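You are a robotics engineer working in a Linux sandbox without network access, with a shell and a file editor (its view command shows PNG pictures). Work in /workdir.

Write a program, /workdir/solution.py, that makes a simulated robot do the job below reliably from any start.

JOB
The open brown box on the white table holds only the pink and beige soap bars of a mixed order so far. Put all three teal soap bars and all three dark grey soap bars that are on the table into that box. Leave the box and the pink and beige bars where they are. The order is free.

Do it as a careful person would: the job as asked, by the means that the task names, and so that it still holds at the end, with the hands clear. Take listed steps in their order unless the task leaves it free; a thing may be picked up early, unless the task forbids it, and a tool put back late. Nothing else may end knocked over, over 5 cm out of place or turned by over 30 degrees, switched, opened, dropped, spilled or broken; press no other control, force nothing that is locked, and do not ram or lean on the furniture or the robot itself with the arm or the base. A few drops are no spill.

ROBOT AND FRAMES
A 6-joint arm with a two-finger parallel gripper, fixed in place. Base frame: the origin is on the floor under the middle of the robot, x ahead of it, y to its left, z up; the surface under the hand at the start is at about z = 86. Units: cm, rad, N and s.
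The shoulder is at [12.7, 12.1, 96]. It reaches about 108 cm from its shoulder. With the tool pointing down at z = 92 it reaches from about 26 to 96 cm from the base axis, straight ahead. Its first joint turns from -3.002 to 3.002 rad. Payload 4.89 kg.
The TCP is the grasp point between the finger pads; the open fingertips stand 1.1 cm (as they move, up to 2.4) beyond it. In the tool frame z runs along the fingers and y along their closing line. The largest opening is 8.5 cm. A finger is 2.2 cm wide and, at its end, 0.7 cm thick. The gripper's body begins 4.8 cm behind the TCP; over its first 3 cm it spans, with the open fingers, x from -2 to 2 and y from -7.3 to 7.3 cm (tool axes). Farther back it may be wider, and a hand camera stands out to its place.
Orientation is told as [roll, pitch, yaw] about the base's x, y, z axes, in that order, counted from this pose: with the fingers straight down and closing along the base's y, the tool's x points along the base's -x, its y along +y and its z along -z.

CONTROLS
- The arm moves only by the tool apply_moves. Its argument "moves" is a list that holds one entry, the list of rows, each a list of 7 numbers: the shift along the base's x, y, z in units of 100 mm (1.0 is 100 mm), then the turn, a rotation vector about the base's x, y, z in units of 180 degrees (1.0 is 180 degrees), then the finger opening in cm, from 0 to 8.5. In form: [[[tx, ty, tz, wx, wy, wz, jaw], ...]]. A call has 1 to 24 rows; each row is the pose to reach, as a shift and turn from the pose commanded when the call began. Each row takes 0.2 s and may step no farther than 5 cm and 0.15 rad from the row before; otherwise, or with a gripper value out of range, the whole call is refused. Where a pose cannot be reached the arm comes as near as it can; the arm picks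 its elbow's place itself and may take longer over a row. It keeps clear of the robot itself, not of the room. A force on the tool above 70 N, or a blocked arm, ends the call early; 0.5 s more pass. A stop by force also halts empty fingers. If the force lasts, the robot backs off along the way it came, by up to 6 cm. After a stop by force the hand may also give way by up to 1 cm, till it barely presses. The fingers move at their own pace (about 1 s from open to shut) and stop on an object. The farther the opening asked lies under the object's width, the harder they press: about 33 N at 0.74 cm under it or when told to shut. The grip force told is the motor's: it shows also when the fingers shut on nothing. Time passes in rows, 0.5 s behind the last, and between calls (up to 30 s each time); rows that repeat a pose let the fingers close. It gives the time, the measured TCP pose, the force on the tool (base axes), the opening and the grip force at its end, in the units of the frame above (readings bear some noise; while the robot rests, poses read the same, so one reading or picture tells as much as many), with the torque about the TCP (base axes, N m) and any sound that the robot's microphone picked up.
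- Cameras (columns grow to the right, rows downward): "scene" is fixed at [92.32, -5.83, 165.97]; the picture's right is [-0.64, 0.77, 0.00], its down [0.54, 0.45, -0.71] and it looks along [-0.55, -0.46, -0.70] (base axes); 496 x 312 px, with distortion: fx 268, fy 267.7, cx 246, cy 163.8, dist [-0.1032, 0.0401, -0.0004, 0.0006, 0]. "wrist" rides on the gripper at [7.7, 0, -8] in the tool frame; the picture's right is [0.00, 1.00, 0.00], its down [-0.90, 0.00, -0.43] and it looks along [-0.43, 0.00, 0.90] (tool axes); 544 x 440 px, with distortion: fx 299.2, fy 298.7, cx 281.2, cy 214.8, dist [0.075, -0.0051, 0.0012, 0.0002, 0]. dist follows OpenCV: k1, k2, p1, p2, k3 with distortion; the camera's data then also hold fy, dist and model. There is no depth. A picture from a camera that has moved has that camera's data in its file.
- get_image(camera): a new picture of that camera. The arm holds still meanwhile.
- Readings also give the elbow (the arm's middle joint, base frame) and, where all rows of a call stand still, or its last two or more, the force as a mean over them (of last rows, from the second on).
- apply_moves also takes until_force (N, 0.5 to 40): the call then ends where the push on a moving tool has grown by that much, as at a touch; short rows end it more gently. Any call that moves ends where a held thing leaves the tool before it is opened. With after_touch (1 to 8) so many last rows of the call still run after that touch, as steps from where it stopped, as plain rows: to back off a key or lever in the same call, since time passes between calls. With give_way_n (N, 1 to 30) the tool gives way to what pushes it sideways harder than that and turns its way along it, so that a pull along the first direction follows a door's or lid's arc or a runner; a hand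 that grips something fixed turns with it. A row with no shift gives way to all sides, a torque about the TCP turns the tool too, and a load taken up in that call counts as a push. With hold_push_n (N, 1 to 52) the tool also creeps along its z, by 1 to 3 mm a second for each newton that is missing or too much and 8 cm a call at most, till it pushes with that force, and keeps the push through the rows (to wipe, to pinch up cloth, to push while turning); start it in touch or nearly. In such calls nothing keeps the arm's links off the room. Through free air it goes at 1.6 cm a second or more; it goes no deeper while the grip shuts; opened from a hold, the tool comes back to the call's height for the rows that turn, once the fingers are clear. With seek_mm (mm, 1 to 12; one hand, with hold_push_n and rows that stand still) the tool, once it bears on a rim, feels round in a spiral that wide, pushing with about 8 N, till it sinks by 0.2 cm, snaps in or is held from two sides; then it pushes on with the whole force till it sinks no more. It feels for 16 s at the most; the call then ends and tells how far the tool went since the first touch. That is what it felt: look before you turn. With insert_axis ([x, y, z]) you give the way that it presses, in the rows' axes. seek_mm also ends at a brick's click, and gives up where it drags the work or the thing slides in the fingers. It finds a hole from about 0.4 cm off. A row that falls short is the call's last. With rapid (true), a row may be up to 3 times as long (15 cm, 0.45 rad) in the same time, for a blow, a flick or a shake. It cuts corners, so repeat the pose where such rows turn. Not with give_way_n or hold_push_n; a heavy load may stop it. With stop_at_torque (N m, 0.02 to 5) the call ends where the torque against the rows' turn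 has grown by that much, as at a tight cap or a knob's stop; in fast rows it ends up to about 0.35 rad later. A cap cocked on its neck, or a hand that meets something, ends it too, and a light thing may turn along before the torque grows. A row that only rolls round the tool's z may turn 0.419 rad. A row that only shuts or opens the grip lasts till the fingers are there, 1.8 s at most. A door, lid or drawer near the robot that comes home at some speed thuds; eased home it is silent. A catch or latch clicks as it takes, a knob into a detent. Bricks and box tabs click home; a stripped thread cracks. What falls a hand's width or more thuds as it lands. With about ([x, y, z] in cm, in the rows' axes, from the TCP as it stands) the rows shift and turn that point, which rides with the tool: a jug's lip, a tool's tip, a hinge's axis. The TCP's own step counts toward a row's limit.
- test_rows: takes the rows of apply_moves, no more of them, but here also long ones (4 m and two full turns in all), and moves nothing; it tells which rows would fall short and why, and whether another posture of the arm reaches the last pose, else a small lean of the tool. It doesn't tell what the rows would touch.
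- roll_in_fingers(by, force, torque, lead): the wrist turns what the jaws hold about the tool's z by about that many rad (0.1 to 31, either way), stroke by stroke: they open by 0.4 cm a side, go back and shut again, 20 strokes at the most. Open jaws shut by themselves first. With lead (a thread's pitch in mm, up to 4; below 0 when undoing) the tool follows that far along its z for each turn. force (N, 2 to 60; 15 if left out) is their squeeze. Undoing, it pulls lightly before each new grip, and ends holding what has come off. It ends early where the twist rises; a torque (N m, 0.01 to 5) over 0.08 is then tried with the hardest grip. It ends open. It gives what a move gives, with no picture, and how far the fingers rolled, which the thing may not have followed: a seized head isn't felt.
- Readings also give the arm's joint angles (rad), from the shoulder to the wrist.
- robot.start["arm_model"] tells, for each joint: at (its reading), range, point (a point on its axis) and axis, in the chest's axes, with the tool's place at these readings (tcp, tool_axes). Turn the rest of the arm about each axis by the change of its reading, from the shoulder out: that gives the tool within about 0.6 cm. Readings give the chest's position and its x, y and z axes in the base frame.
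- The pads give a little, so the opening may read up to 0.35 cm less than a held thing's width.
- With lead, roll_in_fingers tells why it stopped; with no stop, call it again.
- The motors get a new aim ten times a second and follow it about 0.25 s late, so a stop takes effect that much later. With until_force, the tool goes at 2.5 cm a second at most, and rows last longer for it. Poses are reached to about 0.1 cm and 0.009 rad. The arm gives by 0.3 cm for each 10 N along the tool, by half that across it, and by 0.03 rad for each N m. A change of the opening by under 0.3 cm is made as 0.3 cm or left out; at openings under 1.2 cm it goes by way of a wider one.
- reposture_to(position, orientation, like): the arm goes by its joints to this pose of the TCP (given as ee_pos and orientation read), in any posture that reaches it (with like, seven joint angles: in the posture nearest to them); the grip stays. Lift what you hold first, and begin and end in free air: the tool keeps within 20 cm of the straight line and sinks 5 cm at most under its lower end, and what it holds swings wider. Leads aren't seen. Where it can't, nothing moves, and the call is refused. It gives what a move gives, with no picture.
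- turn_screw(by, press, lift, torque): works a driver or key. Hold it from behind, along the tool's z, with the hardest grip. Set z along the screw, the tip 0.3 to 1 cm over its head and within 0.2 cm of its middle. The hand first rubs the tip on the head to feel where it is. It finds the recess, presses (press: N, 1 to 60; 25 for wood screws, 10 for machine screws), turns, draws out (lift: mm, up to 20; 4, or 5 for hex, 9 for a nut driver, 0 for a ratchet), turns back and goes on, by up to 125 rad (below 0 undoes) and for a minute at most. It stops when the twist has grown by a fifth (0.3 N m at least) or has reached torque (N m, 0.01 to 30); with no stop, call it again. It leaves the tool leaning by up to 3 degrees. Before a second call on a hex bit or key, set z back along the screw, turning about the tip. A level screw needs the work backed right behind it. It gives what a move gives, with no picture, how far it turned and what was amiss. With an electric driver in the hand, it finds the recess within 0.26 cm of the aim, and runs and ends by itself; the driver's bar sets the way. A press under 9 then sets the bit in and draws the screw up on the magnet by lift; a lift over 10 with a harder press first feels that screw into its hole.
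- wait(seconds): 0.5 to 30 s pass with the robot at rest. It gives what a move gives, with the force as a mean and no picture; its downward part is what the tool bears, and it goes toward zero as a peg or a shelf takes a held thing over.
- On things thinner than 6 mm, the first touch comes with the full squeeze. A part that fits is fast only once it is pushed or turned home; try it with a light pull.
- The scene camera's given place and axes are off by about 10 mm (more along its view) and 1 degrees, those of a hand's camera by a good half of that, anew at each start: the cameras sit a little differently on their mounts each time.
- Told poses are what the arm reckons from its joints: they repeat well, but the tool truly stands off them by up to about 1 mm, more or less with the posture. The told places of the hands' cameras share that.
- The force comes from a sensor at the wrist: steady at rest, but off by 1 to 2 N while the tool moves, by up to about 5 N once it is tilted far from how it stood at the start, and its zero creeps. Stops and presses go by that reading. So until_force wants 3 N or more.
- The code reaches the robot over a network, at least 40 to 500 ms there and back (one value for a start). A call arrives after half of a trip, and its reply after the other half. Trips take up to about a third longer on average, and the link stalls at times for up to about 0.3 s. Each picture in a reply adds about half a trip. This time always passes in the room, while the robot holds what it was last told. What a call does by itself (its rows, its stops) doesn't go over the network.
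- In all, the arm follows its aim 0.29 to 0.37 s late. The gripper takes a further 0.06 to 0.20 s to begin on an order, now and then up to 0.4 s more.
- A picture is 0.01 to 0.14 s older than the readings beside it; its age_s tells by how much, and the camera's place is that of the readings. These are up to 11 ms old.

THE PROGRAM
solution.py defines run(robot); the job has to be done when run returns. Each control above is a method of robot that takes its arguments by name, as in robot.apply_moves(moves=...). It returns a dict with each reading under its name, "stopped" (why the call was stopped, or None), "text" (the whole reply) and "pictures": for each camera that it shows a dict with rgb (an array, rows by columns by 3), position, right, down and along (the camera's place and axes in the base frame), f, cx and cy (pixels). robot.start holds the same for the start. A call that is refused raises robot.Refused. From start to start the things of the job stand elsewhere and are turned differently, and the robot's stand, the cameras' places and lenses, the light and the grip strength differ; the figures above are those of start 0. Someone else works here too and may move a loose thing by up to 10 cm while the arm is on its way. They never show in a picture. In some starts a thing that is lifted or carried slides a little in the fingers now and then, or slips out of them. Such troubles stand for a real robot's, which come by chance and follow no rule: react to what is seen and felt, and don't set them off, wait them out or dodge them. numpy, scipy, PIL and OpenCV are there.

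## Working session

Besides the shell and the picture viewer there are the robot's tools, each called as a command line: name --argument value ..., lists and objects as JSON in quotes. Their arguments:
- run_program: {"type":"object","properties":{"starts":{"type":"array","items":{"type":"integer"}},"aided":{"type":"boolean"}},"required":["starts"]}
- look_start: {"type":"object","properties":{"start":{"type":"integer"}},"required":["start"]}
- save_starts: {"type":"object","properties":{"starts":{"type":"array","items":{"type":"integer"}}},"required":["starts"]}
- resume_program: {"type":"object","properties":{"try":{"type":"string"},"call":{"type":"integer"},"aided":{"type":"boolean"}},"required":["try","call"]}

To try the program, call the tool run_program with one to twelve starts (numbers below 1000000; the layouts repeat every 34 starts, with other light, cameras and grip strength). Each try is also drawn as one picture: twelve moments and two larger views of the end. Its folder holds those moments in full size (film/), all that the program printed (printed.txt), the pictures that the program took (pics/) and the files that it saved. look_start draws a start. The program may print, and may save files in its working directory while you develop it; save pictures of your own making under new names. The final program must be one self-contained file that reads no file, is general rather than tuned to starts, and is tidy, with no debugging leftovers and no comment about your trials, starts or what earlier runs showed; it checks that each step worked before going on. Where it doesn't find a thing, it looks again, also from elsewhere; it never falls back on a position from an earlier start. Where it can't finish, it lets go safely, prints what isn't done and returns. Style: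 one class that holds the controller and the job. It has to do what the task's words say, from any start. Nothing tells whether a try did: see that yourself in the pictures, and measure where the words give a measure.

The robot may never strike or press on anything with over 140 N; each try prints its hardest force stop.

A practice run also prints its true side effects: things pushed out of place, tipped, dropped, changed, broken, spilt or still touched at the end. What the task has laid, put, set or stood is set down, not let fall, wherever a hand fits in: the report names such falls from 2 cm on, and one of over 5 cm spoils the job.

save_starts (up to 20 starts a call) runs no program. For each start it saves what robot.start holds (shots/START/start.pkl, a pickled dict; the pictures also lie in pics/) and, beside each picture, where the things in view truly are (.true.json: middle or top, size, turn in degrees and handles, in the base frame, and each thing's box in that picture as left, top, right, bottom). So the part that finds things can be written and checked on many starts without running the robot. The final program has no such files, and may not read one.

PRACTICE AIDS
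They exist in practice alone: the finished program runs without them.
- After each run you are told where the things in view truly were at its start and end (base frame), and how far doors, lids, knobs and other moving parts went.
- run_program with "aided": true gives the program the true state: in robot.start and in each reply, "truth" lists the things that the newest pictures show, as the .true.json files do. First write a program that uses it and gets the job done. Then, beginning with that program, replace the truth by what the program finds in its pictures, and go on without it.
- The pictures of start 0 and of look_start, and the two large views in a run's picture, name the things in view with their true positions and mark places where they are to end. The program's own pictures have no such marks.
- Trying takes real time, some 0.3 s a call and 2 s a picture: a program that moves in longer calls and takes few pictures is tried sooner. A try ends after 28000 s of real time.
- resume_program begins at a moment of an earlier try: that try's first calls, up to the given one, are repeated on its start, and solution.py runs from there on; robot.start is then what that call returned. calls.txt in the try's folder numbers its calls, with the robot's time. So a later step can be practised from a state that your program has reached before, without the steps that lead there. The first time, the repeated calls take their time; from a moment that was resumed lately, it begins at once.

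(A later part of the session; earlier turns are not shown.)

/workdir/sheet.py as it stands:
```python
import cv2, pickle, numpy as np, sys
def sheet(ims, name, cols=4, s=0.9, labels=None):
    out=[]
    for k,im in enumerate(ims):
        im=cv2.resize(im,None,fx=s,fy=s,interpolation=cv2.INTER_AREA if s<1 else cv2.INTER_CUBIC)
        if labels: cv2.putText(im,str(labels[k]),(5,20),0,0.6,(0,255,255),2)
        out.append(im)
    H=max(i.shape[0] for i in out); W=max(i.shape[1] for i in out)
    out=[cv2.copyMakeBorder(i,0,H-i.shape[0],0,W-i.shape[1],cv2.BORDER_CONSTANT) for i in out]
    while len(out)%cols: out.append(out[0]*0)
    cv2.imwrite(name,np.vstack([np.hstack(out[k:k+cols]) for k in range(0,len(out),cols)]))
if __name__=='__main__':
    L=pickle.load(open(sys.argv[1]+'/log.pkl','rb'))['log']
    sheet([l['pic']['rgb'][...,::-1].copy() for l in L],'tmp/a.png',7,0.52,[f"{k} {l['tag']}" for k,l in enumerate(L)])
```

```bash
cd /workdir && sed -n 760,1200p packer.py; cat dev.py; cat off.py
```

```text
    def locate_box(self, yaw, back, height):
        """Measures the box's pose anew from above, and once more if it was well off the middle of the pictures."""
        for _ in range(2):
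            before = self.box.p
            views = self.look_from_around(before - back * self.turn(yaw)[:, 0], yaw, height)
            self.note_box(self.find_box(views, self.white, before, 14))
            if np.linalg.norm(self.box.p - before) < 3:
                break
        return views

    def measure_pile(self):
        """A height map of what lies in the box, in the box's own axes."""
        yaw = self.box.yaw + np.pi / 2
        yaw += np.pi * (abs(self.wrap(yaw - self.bearing(self.box.p))) > np.pi / 2)
        views = self.locate_box(yaw, 1.5, RIM + 13)
        cloud = self.point_cloud(views, RIM + 1, 0.25, self.box_body(BOX_MOUTH, BOX_FLOOR), in_box=True)
        light, red, blue = self.shades(cloud.rgb, self.white)
        wall_colour = (light < 0.07) | (red > 0.1) & (np.abs(blue) < 0.08) & (light < 0.25)
        keep = (self.box_gap(cloud.points, inside=True) > 1.0) & (cloud.points[:, 2] < RIM - 0.5) & ~wall_colour
        return self.height_map((cloud.points[keep] - self.box.p) @ self.box.R, np.zeros(3))

    def ground_round(self, bar, bars, cloud):
        """A height map of what a bar lies on and among. Well-seen neighbours enter it as full cuboids."""
        def through(solid, margin):
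            """Where the upright line over each cell enters and leaves a bar; a line that misses leaves first."""
            up = np.where(np.abs(solid.R[2]) < 1e-6, 1e-6, solid.R[2])
            half, start = BAR / 2 + [margin, margin, 0], (cells - solid.p) @ solid.R
            ends = np.array([(half - start) / up, (-half - start) / up])
            return ends.min(0).max(-1), ends.max(0).min(-1)

        neighbours, points = [other for other in bars if other is not bar and other.score > 0.7], cloud.points
        for solid in [bar] + neighbours:
            local = (points - solid.p) @ solid.R
            points = points[(np.abs(local[:, :2]) > BAR[:2] / 2 + 0.55).any(1) | (local[:, 2] < -0.8) | (local[:, 2] > 1.8)]
        ground = self.height_map(points, bar.p)
        cells = np.dstack([*np.indices(ground.z.shape)[::-1], 0 * ground.z]) * ground.cell + np.r_[ground.corner, 0]
        bottom, top = through(bar, 0.5)
        z = np.where(top > bottom, np.minimum(ground.z, np.maximum(bottom, TABLE)), ground.z).astype(np.float32)
        ground.z = cv2.morphologyEx(z, cv2.MORPH_OPEN, self.disc(0.5, ground.cell))
        for other in neighbours:
            bottom, top = through(other, 0.0)
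            ground.z = np.where(top > bottom, np.maximum(ground.z, top), ground.z).astype(np.float32)
        return ground

    def measure_bar(self, wanted):
        """Looks at a bar from close by. Returns it with a height map of what lies round it."""
        centre = wanted.p
        for _ in range(3):
            away = (centre - self.box.p) * [1, 1, 0]
            gap = self.box_gap(np.r_[centre[:2], RIM - 1])
            spot = centre + away / np.linalg.norm(away) * np.clip(8 - gap, 0, 6)
            views = self.look_from_around(spot, self.bearing(centre) + self.camera_side() * np.pi / 2, TRAVEL_HEIGHT)
            region = self.block(*[(c - 17, c + 17) for c in centre[:2]], (TABLE, TABLE + 6), 6.0)
            cloud = self.point_cloud(views, TABLE + 11, 0.2, region)
            others = [bar for bar in self.on_table if bar is not wanted]
            seen = self.find_bars(cloud, 0.15)
            bars = [bar for bar in seen if bar.colour == wanted.colour and self.box_gap(bar.p) > 0
                    and all(np.linalg.norm(bar.p - other.p) > 2.5 for other in others)]
            if not bars:
                break
            bar = min(bars, key=lambda bar: np.linalg.norm(bar.p - centre))
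            wanted.p = bar.p
            if np.linalg.norm(bar.p - centre) < 4:
                self.learn_print(bar, views, np.radians(np.arange(-12, 12.1, 0.5)))
                return bar, self.ground_round(bar, seen, cloud)
            centre = bar.p
        self.on_table = [bar for bar in self.on_table if bar is not wanted]
        raise self.Setback(f"a {wanted.colour} bar is not where it was")

    # ------------------------------------------------------------------ planning

    def free_places(self):
        """Places in the box (along, across) for a bar lying crosswise, with the height it would rest at."""
        places, sole = [], self.block((-2.7, 2.7), (-5.0, 5.0), (0, 0), 0.3)
        for along, across in itertools.product(np.arange(-8, 9) * STACK_OFFSET / 7, np.arange(-2, 2.1, 0.5)):
            under = self.height_under(self.pile, sole + [along, across, 0])
            height = np.percentile(under, 93)
            bearing = sole[under > height - 0.55, :2]
            footing = min(np.percentile(bearing, 95, axis=0).min(), -np.percentile(bearing, 5, axis=0).max())
            cost = height - TABLE + 2 * np.clip(1.5 - footing, 0, 2.5) + 0.35 * abs(abs(along) - STACK_OFFSET) + 0.1 * abs(across)
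            places.append(Record(p=np.array([along, across, height + BAR[2] / 2]), cost=cost))
        return sorted(places, key=lambda place: place.cost)

    def ways_to_lay(self, grip_p, grip_R, places, tilts=(0.0,), flips=(1, -1)):
        """Tool poses that lay a bar, held at this pose in the tool frame, on those places; the best first."""
        box, ways = self.box, []
        fingers = self.finger_points(BAR[1] + 1.0)
        solid = np.vstack([self.body_points(), self.bar_points() @ grip_R.T + grip_p])
        spots, costs = np.array([place.p for place in places]), np.array([place.cost for place in places])
        for flip, tilt in itertools.product(flips, tilts):
            R = self.turn(flip * np.pi / 2, tilt) @ grip_R.T
            p = spots + UP * 5 * abs(np.sin(tilt)) - R @ grip_p
            tips = p[:, None] + fingers @ R.T
            pressed = np.maximum(self.height_under(self.pile, tips, 0.3) - tips[..., 2] - 0.25, 0).max(1)
            p, R = p @ box.R.T + box.p, box.R @ R
            gap = self.box_gap(p[:, None] + solid @ R.T, inside=True).min(1)
            cost = costs + 2.5 * np.maximum(1.2 - gap, 0) + 15 * np.maximum(0.4 - gap, 0) + 4 * pressed + 8 * abs(tilt)
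            ways += [Record(p=p[k], R=R, gap=gap[k], cost=cost[k]) for k in range(len(places))]
        return sorted(ways, key=lambda way: way.cost)

    def grasps_for(self, bar, ground):
        """Tool poses for gripping a bar across its width, the roomiest first."""
        grasps, body, places = [], self.body_points(), self.free_places()
        places = [place for place in places if place.p[0] == places[0].p[0]]
        hand, shut = np.vstack([body, self.finger_points(OPEN)]), self.finger_points(BAR[1])
        sides = [(left, right, np.vstack([self.finger_points(BAR[1] + left + right), body]) + [0, (left - right) / 2, 0])
                 for left, right in itertools.product((0.4, 0.6, 0.85, 1.15), repeat=2)]
        for pitch, shift in itertools.product(np.arange(-0.6, 0.61, 0.15), np.arange(-3.5, 3.6, 0.5)):
            in_bar = self.turn(pitch=pitch) @ DOWN
            offset = np.array([shift, 0, 0.2 - BAR[2] / 2 + 1.1 * abs(np.sin(pitch))]) - in_bar[:, 2] * self.tip_reach(BAR[1])
            laying = self.ways_to_lay(-offset @ in_bar, in_bar.T, places, flips=(1,))[0].cost - places[0].cost
            for flip, roll in itertools.product((0, np.pi), (0, -0.1, 0.1)):
                frame = bar.R @ self.turn(flip, 0, roll)
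                p, R = bar.p + frame @ offset + frame[:, 2] * 3 * abs(roll), frame @ in_bar
                gap = self.box_gap(hand @ R.T + p - np.array([0, 3, 6, 10])[:, None, None] * R[:, 2]).min()
                if gap < 0.5 or R[2, 2] > -0.7:
                    continue
                wrist = abs(self.wrap(self.lean_and_yaw(R)[1] - self.bearing(p)))
                base = (0.5 * laying + 0.05 * abs(shift) + 0.03 * shift ** 2 + 0.9 * abs(pitch) + 12 * abs(roll)
                        + 0.5 * max(2.5 - gap, 0) + 0.08 * wrist)
                closed = shut @ R.T + p
                closing = max((self.height_under(ground, closed) - 0.15 - closed[:, 2]).max(), TABLE + 0.2 - closed[:, 2].min())
                for left, right, points in sides:
                    points = points @ R.T + p
                    lifts = [max((self.height_under(ground, points, margin) + 0.3 - points[:, 2]).max(), 0)
                             for margin in (0, 0.15, 0.3, 0.6)]
                    lift = max(lifts[0], closing) / -R[2, 2]
                    bite = 0.85 - lift - 3 * abs(roll)
                    if bite > 0.15:
                        cost = (base + 3 * lift + np.minimum(lifts[1:], 1) @ [0.9, 0.7, 0.4]
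                                + sum(0.9 * (1.15 - side) ** 2 for side in (left, right)) + 0.3 * abs(left - right))
                        grasps.append(Record(p=p + R[:, 1] * (left - right) / 2 - R[:, 2] * lift, R=R,
                                             opening=BAR[1] + left + right, bite=bite, cost=cost, gap=gap))
        return sorted(grasps, key=lambda grasp: grasp.cost)

    def clears_box(self, poses, points):
        """Whether these points of the hand, and the arm's links, pass the box on a path."""
        for p, R in poses:
            angles = self.inverse(p, R, bend=0.2)
            if angles is None or self.box_gap(points @ R.T + p).min() < 0.3:
                return False
            joints = self.forward(angles)[2]
            links = np.vstack([np.linspace(a, b, 6) for a, b in zip(joints[2:-1], joints[3:])])
            if self.box_gap(links).min() < 7:
                return False
        return True

    def plan_grasp(self, bar, ground, failed):
        """The best grasp that the arm can get to, unlike those that failed before."""
        refused = []
        for grasp in self.grasps_for(bar, ground):
            if any(np.linalg.norm(grasp.p - old.p) < 0.7 and np.trace(grasp.R.T @ old.R) > 2.99 for old in failed):
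                continue
            if any(np.allclose(grasp.R, old.R) and np.linalg.norm(grasp.p - old.p) < 1.5 for old in refused):
                continue
            refused.append(grasp)
            if self.inverse(grasp.p, grasp.R) is None:
                continue
            hand = np.vstack([self.body_points(), self.finger_points(grasp.opening),
                              (self.bar_points() * 0.9 @ bar.R.T + bar.p - grasp.p) @ grasp.R])
            for back in (6.0, 11.0):
                grasp.hover = grasp.p - back * grasp.R[:, 2]
                try:
                    goals = self.route(grasp.hover, grasp.R) + [(grasp.p, grasp.R)]
                except self.Setback:
                    continue
                if self.clears_box(self.path(goals[-2:], 3.0, goals[-3] if len(goals) > 2 else None), hand) \
                        and self.allowed(self.path(goals)):
                    return grasp
        return None

    def plan_laying(self, failed=()):
        ways = self.ways_to_lay(self.held.p, self.held.R, self.free_places(), (0, -0.1, 0.1, -0.22, 0.22))
        for way in ways[:400]:
            if any(np.linalg.norm(way.p - old.p) < 0.9 for old in failed):
                continue
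            wrist = abs(self.wrap(self.lean_and_yaw(way.R)[1] - self.bearing(way.p)))
            twins = [twin for twin in ways[:400] if twin.cost < way.cost + 0.3
                     and abs(self.wrap(self.lean_and_yaw(twin.R)[1] - self.bearing(twin.p))) < wrist - 1]
            for choice in twins[:1] + [way]:
                if self.inverse(choice.p, choice.R) is not None:
                    return choice
        raise self.Setback("no place in the box can be reached")

    # ------------------------------------------------------------------ the job

    def confirm(self, bar):
        """Checks in a new picture that a bar still lies as it was measured."""
        found = self.match_print(self.look(), bar, (2.0, 1.0, 0.01, 0, 0, 0.1))
        if found.likeness < 0.35 or np.linalg.norm(found.move[:2]) > 0.6 or abs(found.move[5]) > 0.08:
            raise self.Setback(f"a {bar.colour} bar has been moved")
        bar.p, bar.R = found.p, found.R

    def deep_enough(self, grasp):
        """False if a finger rests on something and holds the hand short of the grasp."""
        return (grasp.p - self.p) @ grasp.R[:, 2] < max(grasp.bite - 0.4, 0.25)

    def pick_up(self, wanted):
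        """Measures a bar, grips it and lifts it clear of its neighbours."""
        bar, ground = self.measure_bar(wanted)
        grasp = self.plan_grasp(bar, ground, wanted.failed)
        if grasp is None:
            raise self.Setback(f"the fingers have no room at a {bar.colour} bar")
        if grasp.cost > 1.9 and wanted.tries == 1 and any(other.tries == 0 for other in self.on_table):
            raise self.Setback(f"a {bar.colour} bar is hemmed in, others go first")
        self.jaw = grasp.opening
        if not self.travel(grasp.hover, grasp.R):
            wanted.failed.append(grasp)
            raise self.Setback("the hand does not get over the bar")
        self.confirm(bar)
        self.way_out.append((grasp.hover, grasp.R))
        self.feel_to(grasp.p, grasp.R)
        self.confirm(bar)
        if self.deep_enough(grasp):
            self.set_jaw(GRIP)
        if not (self.gripping() and self.deep_enough(grasp)):
            wanted.failed.append(grasp)
            self.set_jaw(grasp.opening)
            raise self.Setback("the fingers get no proper hold of the bar")
        along = bar.R[:, 0] @ self.R
        held = Record(p=(bar.p - self.p) @ self.R * [1, 0, 1], R=DOWN @ self.turn(pitch=np.arctan(-along[2] / along[0])),
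                      source=grasp)
        gripped = Record(p=self.p + self.R @ held.p, R=self.R @ held.R)
        self.learn_print(gripped, [self.look()])
        self.held, held.print = held, gripped.print
        self.under_way = wanted
        self.on_table = [other for other in self.on_table if other is not wanted]
        self.back_out()

    def lay_in_box(self):
        """Carries the held bar to the box and sets it down there by touch."""
        failed = []
        for attempt in range(4):
            yaw = self.lean_and_yaw(self.plan_laying(failed).R)[1]
            lookout = self.box.p - 5.0 * self.turn(yaw)[:, 0] + UP * (RIM + 10)
            self.travel(*self.within_reach(lookout, self.turn(yaw, 0.15) @ DOWN))
            if not self.box_in_place(self.look()):
                self.locate_box(yaw, 4.0, RIM + 18)
            way = self.plan_laying(failed)
            above = np.r_[way.p[:2], TRAVEL_HEIGHT - 1], way.R
            if self.travel(*above):
                self.way_out = [above]
                if self.feel_to(way.p + UP * 1.2, way.R, gentle=0):
                    self.feel_to(way.p - UP * 3.0, way.R, gentle=4.2)
                if self.state["stopped"] and self.p[2] - way.p[2] < 0.9 + 0.4 * attempt:
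                    self.let_go()
                    return
            failed.append(way)
            self.back_out()
        raise self.Setback("the bar finds no rest in the box")

    def let_go(self):
        self.release()
        self.set_jaw(BAR[1] + 1.0)
        self.back_out()

    def release(self):
        """Notes where the held bar leaves the hand."""
        self.under_way.p = np.r_[(self.p + self.R @ self.held.p)[:2], TABLE + BAR[2] / 2]
        self.held = None

    def clear_hand(self):
        """Withdraws the hand; a bar that is still held goes back to where it lay."""
        self.back_out()
        if self.held:
            grasp = self.held.source
            if self.travel(grasp.hover, grasp.R):
                self.way_out.append((grasp.hover, grasp.R))
                self.feel_to(grasp.p - UP * 3.0, grasp.R, gentle=4.2)
            self.let_go()

    def take_stock(self):
        """Looks into the box. The last bar counts as packed if the pile has grown, else it is looked for."""
        before, self.pile = self.pile, self.measure_pile()
        bar, self.under_way = self.under_way, None
        if bar is None:
            return
        if self.growth(before, self.pile) > 18:
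            self.packed[bar.colour] += 1
        else:
            self.on_table.append(self.entry(bar.colour, bar.p))

    @staticmethod
    def growth(before, after):
        """The area over which a height map has risen by about a bar's thickness or more."""
        risen = (after.z - before.z > 1.2).astype(np.uint8)
        return cv2.morphologyEx(risen, cv2.MORPH_OPEN, np.ones((9, 9))).sum() * after.cell ** 2

    def missing(self):
        return {colour: count - self.packed[colour] for colour, count in ORDER.items() if self.packed[colour] < count}

    def work(self):
        """Packs bar after bar, the highest first; after a setback it looks again."""
        span, surveys = self.bearings_of_work(), 0
        for _ in range(40):
            try:
                self.clear_hand()
                if not self.box_lost and (self.pile is None or self.under_way):
                    self.take_stock()
                if not self.missing():
                    return
                waiting = [bar for bar in self.on_table if bar.colour in self.missing() and bar.tries < 5]
                if waiting and not self.box_lost:
                    wanted = min(waiting, key=lambda bar: 3 * bar.tries - bar.p[2])
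                    wanted.tries += 1
                    self.pick_up(wanted)
                    self.lay_in_box()
                elif surveys < 5:
                    surveys += 1
                    self.survey(span + 0.1 * (surveys - 1) * np.array([-1, 1]))
                else:
                    return
            except (self.Setback, self.robot.Refused) as setback:
                print(f"Looking again: {setback}.")

    def run(self):
        self.work()
        for _ in range(3):
            try:
                self.clear_hand()
                break
            except (self.Setback, self.robot.Refused) as setback:
                print(f"Withdrawing again: {setback}.")
        for colour, count in self.missing().items():
            print(f"Not done: {count} {colour} bar(s) not seen to be in the box.")
        if not self.missing():
            print("Done: all teal and dark grey bars lie in the box.")


def run(robot):
    SoapPacker(robot).run()


# ---- development recorder ----
import pickle, time, traceback, copy
np.set_printoptions(suppress=True)
import builtins, io
_buf = io.StringIO()
def print(*a):
    builtins.print(*a, file=_buf)
    if isinstance(a[0], str) and a[0][:1].isalpha(): builtins.print(*a)
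class Rec:
    def __init__(s, robot): s.robot = robot; s.start = robot.start; s.Refused = robot.Refused; s.calls = []
    def __getattr__(s, name):
        f = getattr(s.robot, name)
        def call(**kw):
            r = f(**kw); s.calls.append((name, kw, r))
            if name == 'apply_moves' and (r['stopped'] or 'out of reach' in r['text'] or 'sound' in r['text'] or 'heard' in r['text']):
                print('   [%d] t=%.1f' % (len(s.calls), r['time_s']), r['ee_pos'], r['force'], r['width'], [l[:150] if 'as much as was asked' not in l else l[:18] + ' touch' for l in r['text'].split('\n')[7:] if not l.startswith(('chest', 'joint', 'elbow'))])
            return r
        return call
def fmt(b):
    e = np.degrees(Rotation.from_matrix(b.R).as_euler('xyz'))
    return '%s %s rpy %s s=%.2f own=%.2f con=%.2f' % (b.colour, np.round(b.p, 2), np.round(e, 0), b.score, b.own, b.contrast)
class Dev(SoapPacker):
    def n(s): return '[%d %.0fs]' % (len(s.robot.calls), s.state['time_s'])
    def look(s):
        v = super().look(); v.id = len(s.robot.calls); return v
    def calibrate(s, v):
        super().calibrate(v); print(s.n(), 'mount', np.round(s.mount[:3], 2), np.round(np.degrees(s.mount[3:]), 2), 'white', s.white)
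    def point_cloud(s, views, *a, **k):
        c = super().point_cloud(views, *a, **k)
        s.scans.append(dict(call=len(s.robot.calls), n=len(views), ids=[v.id for v in views], a=a, k=k, box=copy.copy(s.box)))
        return c
    def find_bars(s, cloud, cell):
        r = super().find_bars(cloud, cell)
        for b in r: print(s.n(), '  bar', fmt(b))
        return r
    def find_box(s, views, *a):
        b = super().find_box(views, *a); print(s.n(), 'box', len(views), np.round(b.p[:2], 2), round(np.degrees(b.yaw), 1), 'score %.2f' % b.score); return b
    def match_print(s, *a):
        m = super().match_print(*a); print(s.n(), 'match', 'hand' if s.held else '', np.round(m.move, 2), '%.2f' % m.likeness); return m
    def box_in_place(s, v):
        r = super().box_in_place(v); print(s.n(), 'box in place', r); return r
    def set_jaw(s, o):
        super().set_jaw(o); r = s.state; print(s.n(), 'jaw', round(o, 1), r['ee_pos'], r['width'], r['gripper_force'], r['force'])
    def measure_bar(s, w):
        r = super().measure_bar(w); print(s.n(), 'MEASURED', fmt(r[0])); return r
    def growth(s, a, b):
        g = super().growth(a, b); print(s.n(), 'growth %.1f' % g); s.piles.append((a.z, b.z)); return g
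    def plan_grasp(s, bar, *a):
        t = time.process_time(); g = super().plan_grasp(bar, *a)
        if g: print(s.n(), 'GRASP', bar.colour, np.round(g.p, 1), 'in bar', np.round((g.p - bar.p) @ bar.R, 2), 'rpy', np.round(Rotation.from_matrix(g.R @ DOWN).as_euler('xyz'), 2), 'open %.2f bite %.2f cost %.2f gap %.1f  %.1fs' % (g.opening, g.bite, g.cost, g.gap, time.process_time() - t))
        return g
    def plan_laying(s, *a):
        w = super().plan_laying(*a); print(s.n(), 'LAY', np.round((w.p - s.box.p) @ s.box.R, 2), np.round(Rotation.from_matrix(w.R @ DOWN).as_euler('xyz'), 2), 'gap %.2f cost %.2f' % (w.gap, w.cost)); return w
def run(robot):
    r = Rec(robot); d = Dev(r); d.scans = []; d.piles = []
    try: d.run()
    except Exception: print(traceback.format_exc())
    print('cpu', round(time.process_time())); open('dev.txt', 'w').write(_buf.getvalue())
    pickle.dump(dict(start=robot.start, calls=r.calls, scans=d.scans, piles=d.piles, mount=d.mount, white=d.white), open('log.pkl', 'wb'))
import pickle, numpy as np, cv2, importlib, sys
from types import SimpleNamespace as Record
import packer
from packer import *
from sheet import sheet
class Fake:
    Refused = Exception
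    def __init__(s, start): s.start = start
def load(run):
    L = pickle.load(open(f'runs/{run}/log.pkl', 'rb'))
    s = SoapPacker(Fake(L['start'])); s.mount, s.white = L['mount'], L['white']
    def view(i, hidden=FINGERS_IN_VIEW):
        v = s.view_of(L['calls'][i-1][2]['pictures']['wrist'], hidden); s.correct(v); return v
    def state(i):
        for k in range(i-1, -1, -1):
            r = L['calls'][k][2]
            if isinstance(r, dict) and 'ee_pos' in r: s.state = r; return r
    def pics(i, n):
        ids = [k+1 for k in range(i) if L['calls'][k][0] == 'get_image' and 'wrist' in L['calls'][k][2]['pictures']]
        return ids[-n:]
    return L, s, view, state, pics
```

```bash
cd /workdir && ls runs | tail -20; grep -c "box in place True" runs/010_*/dev.txt; grep -c "box in place False" runs/010_*/dev.txt; grep -h "GRASP" runs/010_*/dev.txt | cut -c1-200; grep -h "match hand" runs/010_*/dev.txt | head -80
```

```text
005_start3
005_start4
006_start4
007_start4
008_start19
008_start21
008_start3
008_start8
009_start12
009_start19
009_start23
009_start3
009_start30
009_start5
010_start12
010_start18
010_start19
010_start20
010_start3
010_start5
runs/010_start12/dev.txt:5
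runs/010_start18/dev.txt:0
runs/010_start19/dev.txt:6
runs/010_start20/dev.txt:0
runs/010_start3/dev.txt:0
runs/010_start5/dev.txt:3
runs/010_start12/dev.txt:1
runs/010_start18/dev.txt:6
runs/010_start19/dev.txt:0
runs/010_start20/dev.txt:6
runs/010_start3/dev.txt:6
runs/010_start5/dev.txt:3
[69 118s] GRASP teal [ 53.4 -40.3  90.5] in bar [-2.92  0.38  1.34] rpy [0.   0.3  0.23] open 7.65 bite 0.81 cost 2.34 gap 13.7  1.6s
[78 135s] GRASP teal [ 65.  -44.1  90.2] in bar [3.5  0.   1.05] rpy [ 0.01 -0.    0.39] open 8.40 bite 0.85 cost 2.06 gap 20.8  1.4s
[87 151s] GRASP teal [ 73.3 -37.7  90.4] in bar [-0.28 -0.    1.2 ] rpy [-0.01  0.15 -0.35] open 8.40 bite 0.85 cost 0.18 gap 32.6  1.5s
[120 227s] GRASP dark grey [ 67.7 -53.6  89.6] in bar [-1.79  0.27  1.25] rpy [-0.35  0.3  -0.27] open 7.85 bite 0.80 cost 1.27 gap 26.7  1.3s
[161 313s] GRASP dark grey [ 16.3 -23.8  88.3] in bar [-0.21  0.    1.2 ] rpy [0.01 0.15 0.53] open 8.40 bite 0.85 cost 0.32 gap 6.8  1.5s
[187 364s] GRASP dark grey [ 38.  -68.5  88.2] in bar [-0.    0.    1.05] rpy [-0.01 -0.01  0.01] open 8.40 bite 0.85 cost 0.14 gap 5.6  1.3s
[220 434s] GRASP dark grey [ 16.7 -23.7  88.2] in bar [0.   0.   1.14] rpy [-0.02 -0.   -2.61] open 8.40 bite 0.76 cost 0.43 gap 6.3  1.3s
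[253 511s] GRASP teal [ 52.8 -40.8  90.2] in bar [-3.5   0.    1.05] rpy [-0.01 -0.01  0.22] open 8.40 bite 0.85 cost 1.10 gap 9.8  1.3s
[285 580s] GRASP teal [ 65.1 -44.2  90.2] in bar [ 3.5  -0.    1.05] rpy [ 0.  -0.   0.4] open 8.40 bite 0.85 cost 0.73 gap 20.9  1.5s
[63 88s] GRASP teal [ 72.2 -51.6  90.2] in bar [ 3.5  -0.28  1.05] rpy [ 0.02 -0.    0.39] open 7.85 bite 0.85 cost 2.49 gap 20.8  1.6s
[72 101s] GRASP teal [ 80.9 -45.1  90.3] in bar [-1.   -0.    1.05] rpy [ 0.   -0.   -0.36] open 8.40 bite 0.85 cost 0.22 gap 31.8  1.5s
[121 172s] GRASP teal [ 60.4 -47.5  90.4] in bar [-2.94  0.27  1.29] rpy [0.02 0.3  0.22] open 7.85 bite 0.85 cost 2.02 gap 13.5  1.6s
[130 186s] GRASP dark grey [ 75.3 -60.6  89.3] in bar [-2.22  0.12  1.2 ] rpy [-0.35  0.02 -0.17] open 7.55 bite 0.85 cost 1.70 gap 23.9  1.4s
[177 257s] GRASP dark grey [ 29.2 -36.2  88.3] in bar [ 3.22 -0.    1.2 ] rpy [ 0.01  0.16 -0.86] open 8.40 bite 0.85 cost 1.33 gap 1.2  1.1s
[190 283s] GRASP dark grey [ 44.1 -76.8  88.2] in bar [-0.    0.    1.15] rpy [ 0.01  0.01 -0.74] open 8.40 bite 0.76 cost 0.35 gap 4.0  1.3s
[231 351s] GRASP teal [ 72.3 -51.2  90.5] in bar [3.79 0.   1.26] rpy [-0.    0.15  0.36] open 8.40 bite 0.78 cost 2.39 gap 22.5  1.3s
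[271 417s] GRASP teal [ 63.3 -47.1  90.2] in bar [-0.    0.    1.05] rpy [-0.01 -0.    0.23] open 8.40 bite 0.85 cost 0.07 gap 13.3  1.4s
[321 491s] GRASP dark grey [ 34.2 -41.7  88.8] in bar [ 4.66 -0.18  1.76] rpy [-0.15 -0.59 -0.77] open 8.40 bite 0.40 cost 43.13 gap 0.5  0.5s
[65 106s] GRASP teal [ 75.7 -47.5  90.2] in bar [ 3.5  -0.    1.14] rpy [-0.   -0.    0.39] open 8.40 bite 0.77 cost 2.31 gap 22.2  1.4s
[74 122s] GRASP teal [ 83.3 -40.9  90.4] in bar [ 0.28 -0.    1.2 ] rpy [-0.01  0.15  2.78] open 8.40 bite 0.85 cost 0.41 gap 33.4  1.6s
[107 193s] GRASP teal [ 63.4 -44.1  90.1] in bar [-3.5   0.    1.05] rpy [ 0.    0.01 -2.93] open 8.40 bite 0.85 cost 1.47 gap 14.9  1.4s
[140 264s] GRASP dark grey [ 79.1 -56.8  89.3] in bar [-2.72 -0.    1.2 ] rpy [-0.34  0.   -0.17] open 7.80 bite 0.85 cost 1.18 gap 25.2  1.4s
[172 333s] GRASP dark grey [ 53.6 -65.4  88.2] in bar [0.  0.  1.2] rpy [-0.02 -0.    0.53] open 8.40 bite 0.70 cost 0.60 gap 3.2  1.4s
[205 406s] GRASP dark grey [ 32.6 -25.1  88.2] in bar [0.   0.   1.19] rpy [ 0.02  0.   -0.03] open 8.40 bite 0.72 cost 0.51 gap 12.3  1.4s
[238 476s] GRASP teal [ 70.9 -49.   90.2] in bar [-1.5  -0.    1.05] rpy [ 0.02 -0.01  0.33] open 8.40 bite 0.85 cost 0.30 gap 17.2  1.4s
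[65 89s] GRASP teal [ 77.5 -48.6  90.3] in bar [-1.    0.    1.05] rpy [-0.    0.   -0.36] open 8.40 bite 0.85 cost 0.23 gap 31.9  1.6s
[106 159s] GRASP teal [ 68.6 -54.7  90.5] in bar [ 3.5 -0.   1.3] rpy [ 0.   -0.    0.39] open 8.40 bite 0.60 cost 2.80 gap 20.7  1.5s
[121 170s] GRASP teal [ 56.9 -50.9  90.5] in bar [-2.93  0.38  1.33] rpy [0.01 0.3  0.22] open 7.65 bite 0.81 cost 2.31 gap 13.6  1.5s
[130 182s] GRASP dark grey [ 71.7 -64.4  89.5] in bar [-2.22  0.28  1.2 ] rpy [-0.32  0.02 -0.18] open 7.85 bite 0.85 cost 1.10 gap 23.9  1.4s
[175 250s] GRASP dark grey [ 32.5 -35.7  88.3] in bar [ 3.22 -0.15  1.2 ] rpy [-0.01  0.15 -0.8 ] open 8.10 bite 0.85 cost 1.16 gap 5.5  1.5s
[216 316s] GRASP dark grey [ 39.2 -82.3  88.4] in bar [-1.71 -0.    1.25] rpy [ 0.04 -0.14 -0.47] open 8.40 bite 0.80 cost 0.63 gap 2.9  1.2s
[257 380s] GRASP teal [ 56.4 -51.4  90.3] in bar [-3.5  -0.    1.05] rpy [ 0.01 -0.    0.22] open 8.40 bite 0.85 cost 1.02 gap 9.8  1.3s
[297 443s] GRASP teal [ 68.1 -54.9  90.2] in bar [3.   0.   1.05] rpy [-0.01 -0.    0.39] open 8.40 bite 0.85 cost 0.61 gap 20.2  1.4s
[65 100s] GRASP teal [ 65.3 -51.2  90.2] in bar [ 3.5  -0.12  1.05] rpy [ 0.02 -0.    0.4 ] open 7.55 bite 0.85 cost 3.40 gap 20.8  1.5s
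[74 114s] GRASP teal [ 73.3 -44.7  90.4] in bar [-0.28  0.    1.2 ] rpy [ 0.01  0.15 -0.36] open 8.40 bite 0.85 cost 0.20 gap 32.3  1.7s
[121 190s] GRASP teal [ 53.6 -47.3  90.5] in bar [-2.92  0.37  1.34] rpy [0.02 0.3  0.22] open 7.65 bite 0.80 cost 2.35 gap 13.6  1.6s
[130 206s] GRASP dark grey [ 68.1 -60.7  89.4] in bar [-2.    0.27  1.05] rpy [-0.32  0.16 -0.23] open 7.85 bite 0.85 cost 0.79 gap 25.1  1.3s
[171 280s] GRASP dark grey [ 31.2 -40.6  88.7] in bar [-2.56 -0.16  1.59] rpy [-0.1   0.29 -0.37] open 8.40 bite 0.55 cost 3.67 gap 0.5  0.5s
[180 293s] GRASP dark grey [ 35.9 -76.4  88.2] in bar [-0.   -0.    1.05] rpy [ 0.    0.01 -2.31] open 8.40 bite 0.85 cost 0.14 gap 5.5  1.5s
[224 371s] GRASP teal [ 53.3 -47.4  90.3] in bar [-3.22  0.22  1.2 ] rpy [0.01 0.15 0.22] open 7.35 bite 0.85 cost 1.96 gap 11.5  1.5s
[264 444s] GRASP teal [ 61.9 -52.3  90.2] in bar [-0.    0.    1.05] rpy [ 0.01 -0.01  0.38] open 8.40 bite 0.85 cost 0.09 gap 17.3  1.4s
[306 514s] GRASP dark grey [ 32.2 -41.1  88.6] in bar [-3.78 -0.15  1.49] rpy [-0.1   0.14 -0.36] open 8.40 bite 0.55 cost 3.73 gap 0.5  0.5s
[70 103s] GRASP teal [ 85.8 -41.9  90.5] in bar [-2.22 -0.    1.2 ] rpy [ 0.03 -0.15 -0.36] open 8.40 bite 0.85 cost 0.63 gap 31.2  1.8s
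[111 184s] GRASP teal [ 75.8 -47.7  90.4] in bar [ 3.5  -0.23  1.05] rpy [ 0.01 -0.    0.39] open 7.35 bite 0.85 cost 2.76 gap 20.9  1.3s
[126 197s] GRASP teal [ 64.1 -43.7  90.7] in bar [-2.91  0.38  1.37] rpy [0.01 0.3  0.22] open 7.65 bite 0.77 cost 2.47 gap 13.6  1.6s
[135 213s] GRASP dark grey [ 79.4 -57.1  89.4] in bar [-2.72  0.15  1.2 ] rpy [-0.33  0.02 -0.17] open 8.10 bite 0.85 cost 1.22 gap 24.4  1.3s
[168 281s] GRASP dark grey [ 44.1 -74.4  88.3] in bar [ 0.   -0.    1.05] rpy [ 0.01  0.01 -1.54] open 8.40 bite 0.85 cost 0.09 gap 4.1  1.3s
[209 358s] GRASP dark grey [ 29.5 -31.6  88.3] in bar [-0.   -0.    1.05] rpy [-0.   -0.   -1.91] open 8.40 bite 0.85 cost 0.13 gap 3.3  1.2s
[244 428s] GRASP teal [ 76.  -47.5  90.6] in bar [3.78 0.   1.2 ] rpy [0.01 0.14 0.35] open 8.40 bite 0.85 cost 1.60 gap 22.6  1.3s
[284 501s] GRASP teal [ 70.4 -42.7  90.4] in bar [3.5  0.   1.05] rpy [-0.01 -0.01  0.22] open 8.40 bite 0.85 cost 0.66 gap 16.8  1.5s
[97 185s] match hand [ 0.07  0.   -0.04  0.    0.    0.  ] 0.81
[130 260s] match hand [0.05 0.   0.04 0.   0.01 0.  ] 0.78
[132 263s] match hand [ 0.02  0.03  0.04  0.    0.01 -0.01] 0.76
[134 266s] match hand [ 0.05 -0.02 -0.26  0.   -0.06  0.01] 0.74
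[136 268s] match hand [-0.05  0.02  0.04  0.    0.01 -0.01] 0.74
[138 271s] match hand [0.   0.   0.04 0.   0.   0.  ] 0.74
[197 394s] match hand [0.2 0.  0.  0.  0.  0. ] 0.83
[231 472s] match hand [-0.15 -0.22 -0.33  0.    0.04 -0.01] 0.79
[263 541s] match hand [ 0.2   0.02  0.    0.    0.   -0.  ] 0.81
[296 617s] match hand [ 0.5   0.25 -0.23  0.    0.08 -0.01] 0.48
[82 130s] match hand [ 0.07  0.07 -0.04  0.    0.    0.01] 0.75
[84 132s] match hand [ 0.05  0.   -0.08  0.   -0.02 -0.01] 0.79
[86 134s] match hand [-0.02 -0.02 -0.    0.    0.01  0.  ] 0.76
[88 136s] match hand [-0.02  0.05  0.04  0.    0.    0.  ] 0.74
[90 138s] match hand [ 0.05  0.   -0.    0.   -0.01  0.  ] 0.75
[140 216s] match hand [0.05 0.05 0.08 0.   0.   0.  ] 0.78
[142 218s] match hand [ 0.03  0.03  0.    0.   -0.01  0.  ] 0.66
[144 219s] match hand [-0.05  0.    0.    0.    0.02  0.  ] 0.67
[146 221s] match hand [ 0.1   0.    0.08  0.   -0.02  0.01] 0.63
[148 223s] match hand [-0.08  0.    0.    0.    0.   -0.01] 0.64
[200 310s] match hand [0.   0.02 0.08 0.   0.01 0.  ] 0.93
[202 312s] match hand [ 0.05 -0.02 -0.08  0.   -0.01  0.  ] 0.96
[204 314s] match hand [-0.02  0.    0.04  0.    0.01  0.  ] 0.96
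[206 316s] match hand [ 0.    0.03  0.    0.   -0.01  0.  ] 0.95
[208 317s] match hand [0.03 0.   0.   0.   0.   0.  ] 0.95
[241 378s] match hand [0.12 0.05 0.   0.   0.02 0.  ] 0.63
[243 380s] match hand [ 0.02  0.    0.04  0.   -0.01  0.01] 0.63
[245 381s] match hand [-0.03 -0.02 -0.04  0.    0.    0.  ] 0.65
[247 383s] match hand [ 0.    0.02  0.04  0.   -0.01  0.  ] 0.66
[249 385s] match hand [ 0.05  0.   -0.04  0.    0.    0.  ] 0.64
[281 444s] match hand [0.05 0.1  0.04 0.   0.02 0.  ] 0.66
[283 446s] match hand [ 0.07  0.02  0.08  0.   -0.03  0.  ] 0.68
[285 448s] match hand [-0.03 -0.07  0.    0.    0.01  0.  ] 0.71
[287 449s] match hand [ 0.    0.05  0.    0.   -0.01  0.  ] 0.71
[289 451s] match hand [ 0.02 -0.02 -0.04  0.    0.    0.  ] 0.70
[331 518s] match hand [-0.25  0.45 -1.2   0.    0.33 -0.08] 0.39
[333 520s] match hand [ 0.9   0.   -1.16  0.    0.15 -0.04] 0.28
[335 522s] match hand [-0.32  0.4  -1.2   0.    0.32 -0.08] 0.39
[337 523s] match hand [-1.35  0.33 -0.9   0.    0.31 -0.06] 0.38
[339 525s] match hand [-1.37  0.28 -0.9   0.    0.31 -0.05] 0.39
[341 528s] match hand [-2.   -0.4   0.9   0.    0.38 -0.17] 0.38
[343 530s] match hand [-1.73  0.35 -0.04  0.    0.49 -0.11] 0.36
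[345 532s] match hand [-0.23  0.37 -1.2   0.    0.4  -0.08] 0.41
[347 533s] match hand [ 0.85 -0.1  -0.94  0.   -0.22  0.07] 0.33
[84 155s] match hand [-0.27  0.1   0.    0.    0.01  0.  ] 0.87
[117 224s] match hand [-0.15  0.17 -0.08  0.    0.03  0.01] 0.75
[150 297s] match hand [-0.1  -0.13 -0.11  0.    0.    0.  ] 0.88
[183 370s] match hand [-0.35 -0.18  0.04  0.    0.04  0.  ] 0.83
[216 440s] match hand [-0.18 -0.15  0.04  0.    0.03  0.  ] 0.90
[249 510s] match hand [ 0.62 -0.08 -0.64  0.   -0.17 -0.04] 0.55
[75 119s] match hand [ 0.12  0.02 -0.07  0.   -0.01  0.  ] 0.74
[77 120s] match hand [ 0.07  0.   -0.08  0.   -0.02  0.  ] 0.80
[79 122s] match hand [-0.12  0.    0.15  0.    0.02  0.  ] 0.81
[81 124s] match hand [ 0.05  0.   -0.04  0.   -0.01  0.  ] 0.76
[83 125s] match hand [ 0.07  0.   -0.08  0.    0.    0.  ] 0.77
[140 210s] match hand [0.05 0.08 0.11 0.   0.   0.  ] 0.78
[142 212s] match hand [ 0.02  0.02 -0.04  0.   -0.01  0.  ] 0.63
[144 214s] match hand [-0.03  0.    0.08  0.    0.    0.  ] 0.69
[146 216s] match hand [-0.05 -0.03 -0.04  0.    0.02  0.  ] 0.64
[148 217s] match hand [-0.    0.02  0.    0.   -0.01  0.  ] 0.62
[185 278s] match hand [ 0.07  0.   -0.04  0.   -0.01  0.  ] 0.95
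[187 280s] match hand [-0.05  0.03  0.04  0.    0.    0.  ] 0.96
[189 282s] match hand [ 0.05  0.   -0.08  0.    0.    0.01] 0.94
[191 283s] match hand [-0.05  0.02  0.08  0.    0.   -0.  ] 0.95
[193 285s] match hand [-0.03 -0.05  0.04  0.    0.01 -0.01] 0.95
[226 342s] match hand [-0.05  0.02  0.    0.    0.03  0.01] 0.81
[228 344s] match hand [-0.    0.02  0.04  0.   -0.02  0.  ] 0.94
[230 345s] match hand [ 0.   -0.03  0.    0.    0.   -0.01] 0.95
[232 347s] match hand [0.02 0.02 0.   0.   0.   0.  ] 0.94
[234 348s] match hand [ 0.02  0.    0.04  0.   -0.01  0.  ] 0.94
[267 406s] match hand [ 0.2   0.02  0.    0.    0.   -0.01] 0.80
[269 408s] match hand [-0.07  0.    0.07  0.    0.01  0.01] 0.82
[271 409s] match hand [-0.02  0.02  0.    0.    0.    0.  ] 0.82
[273 411s] match hand [ 0.05  0.   -0.04  0.    0.    0.  ] 0.77
[275 412s] match hand [ 0.05  0.02 -0.04  0.    0.    0.  ] 0.76
[308 474s] match hand [-0.68  0.1   0.94  0.    0.09  0.02] 0.49
[310 476s] match hand [ 0.1   0.05 -0.08  0.    0.    0.01] 0.49
[312 478s] match hand [ 0.55  0.08 -0.75  0.   -0.1  -0.04] 0.64
[314 480s] match hand [ 0.    0.02 -0.    0.   -0.01  0.01] 0.65
[316 481s] match hand [ 0.03  0.    0.    0.    0.   -0.01] 0.65
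```

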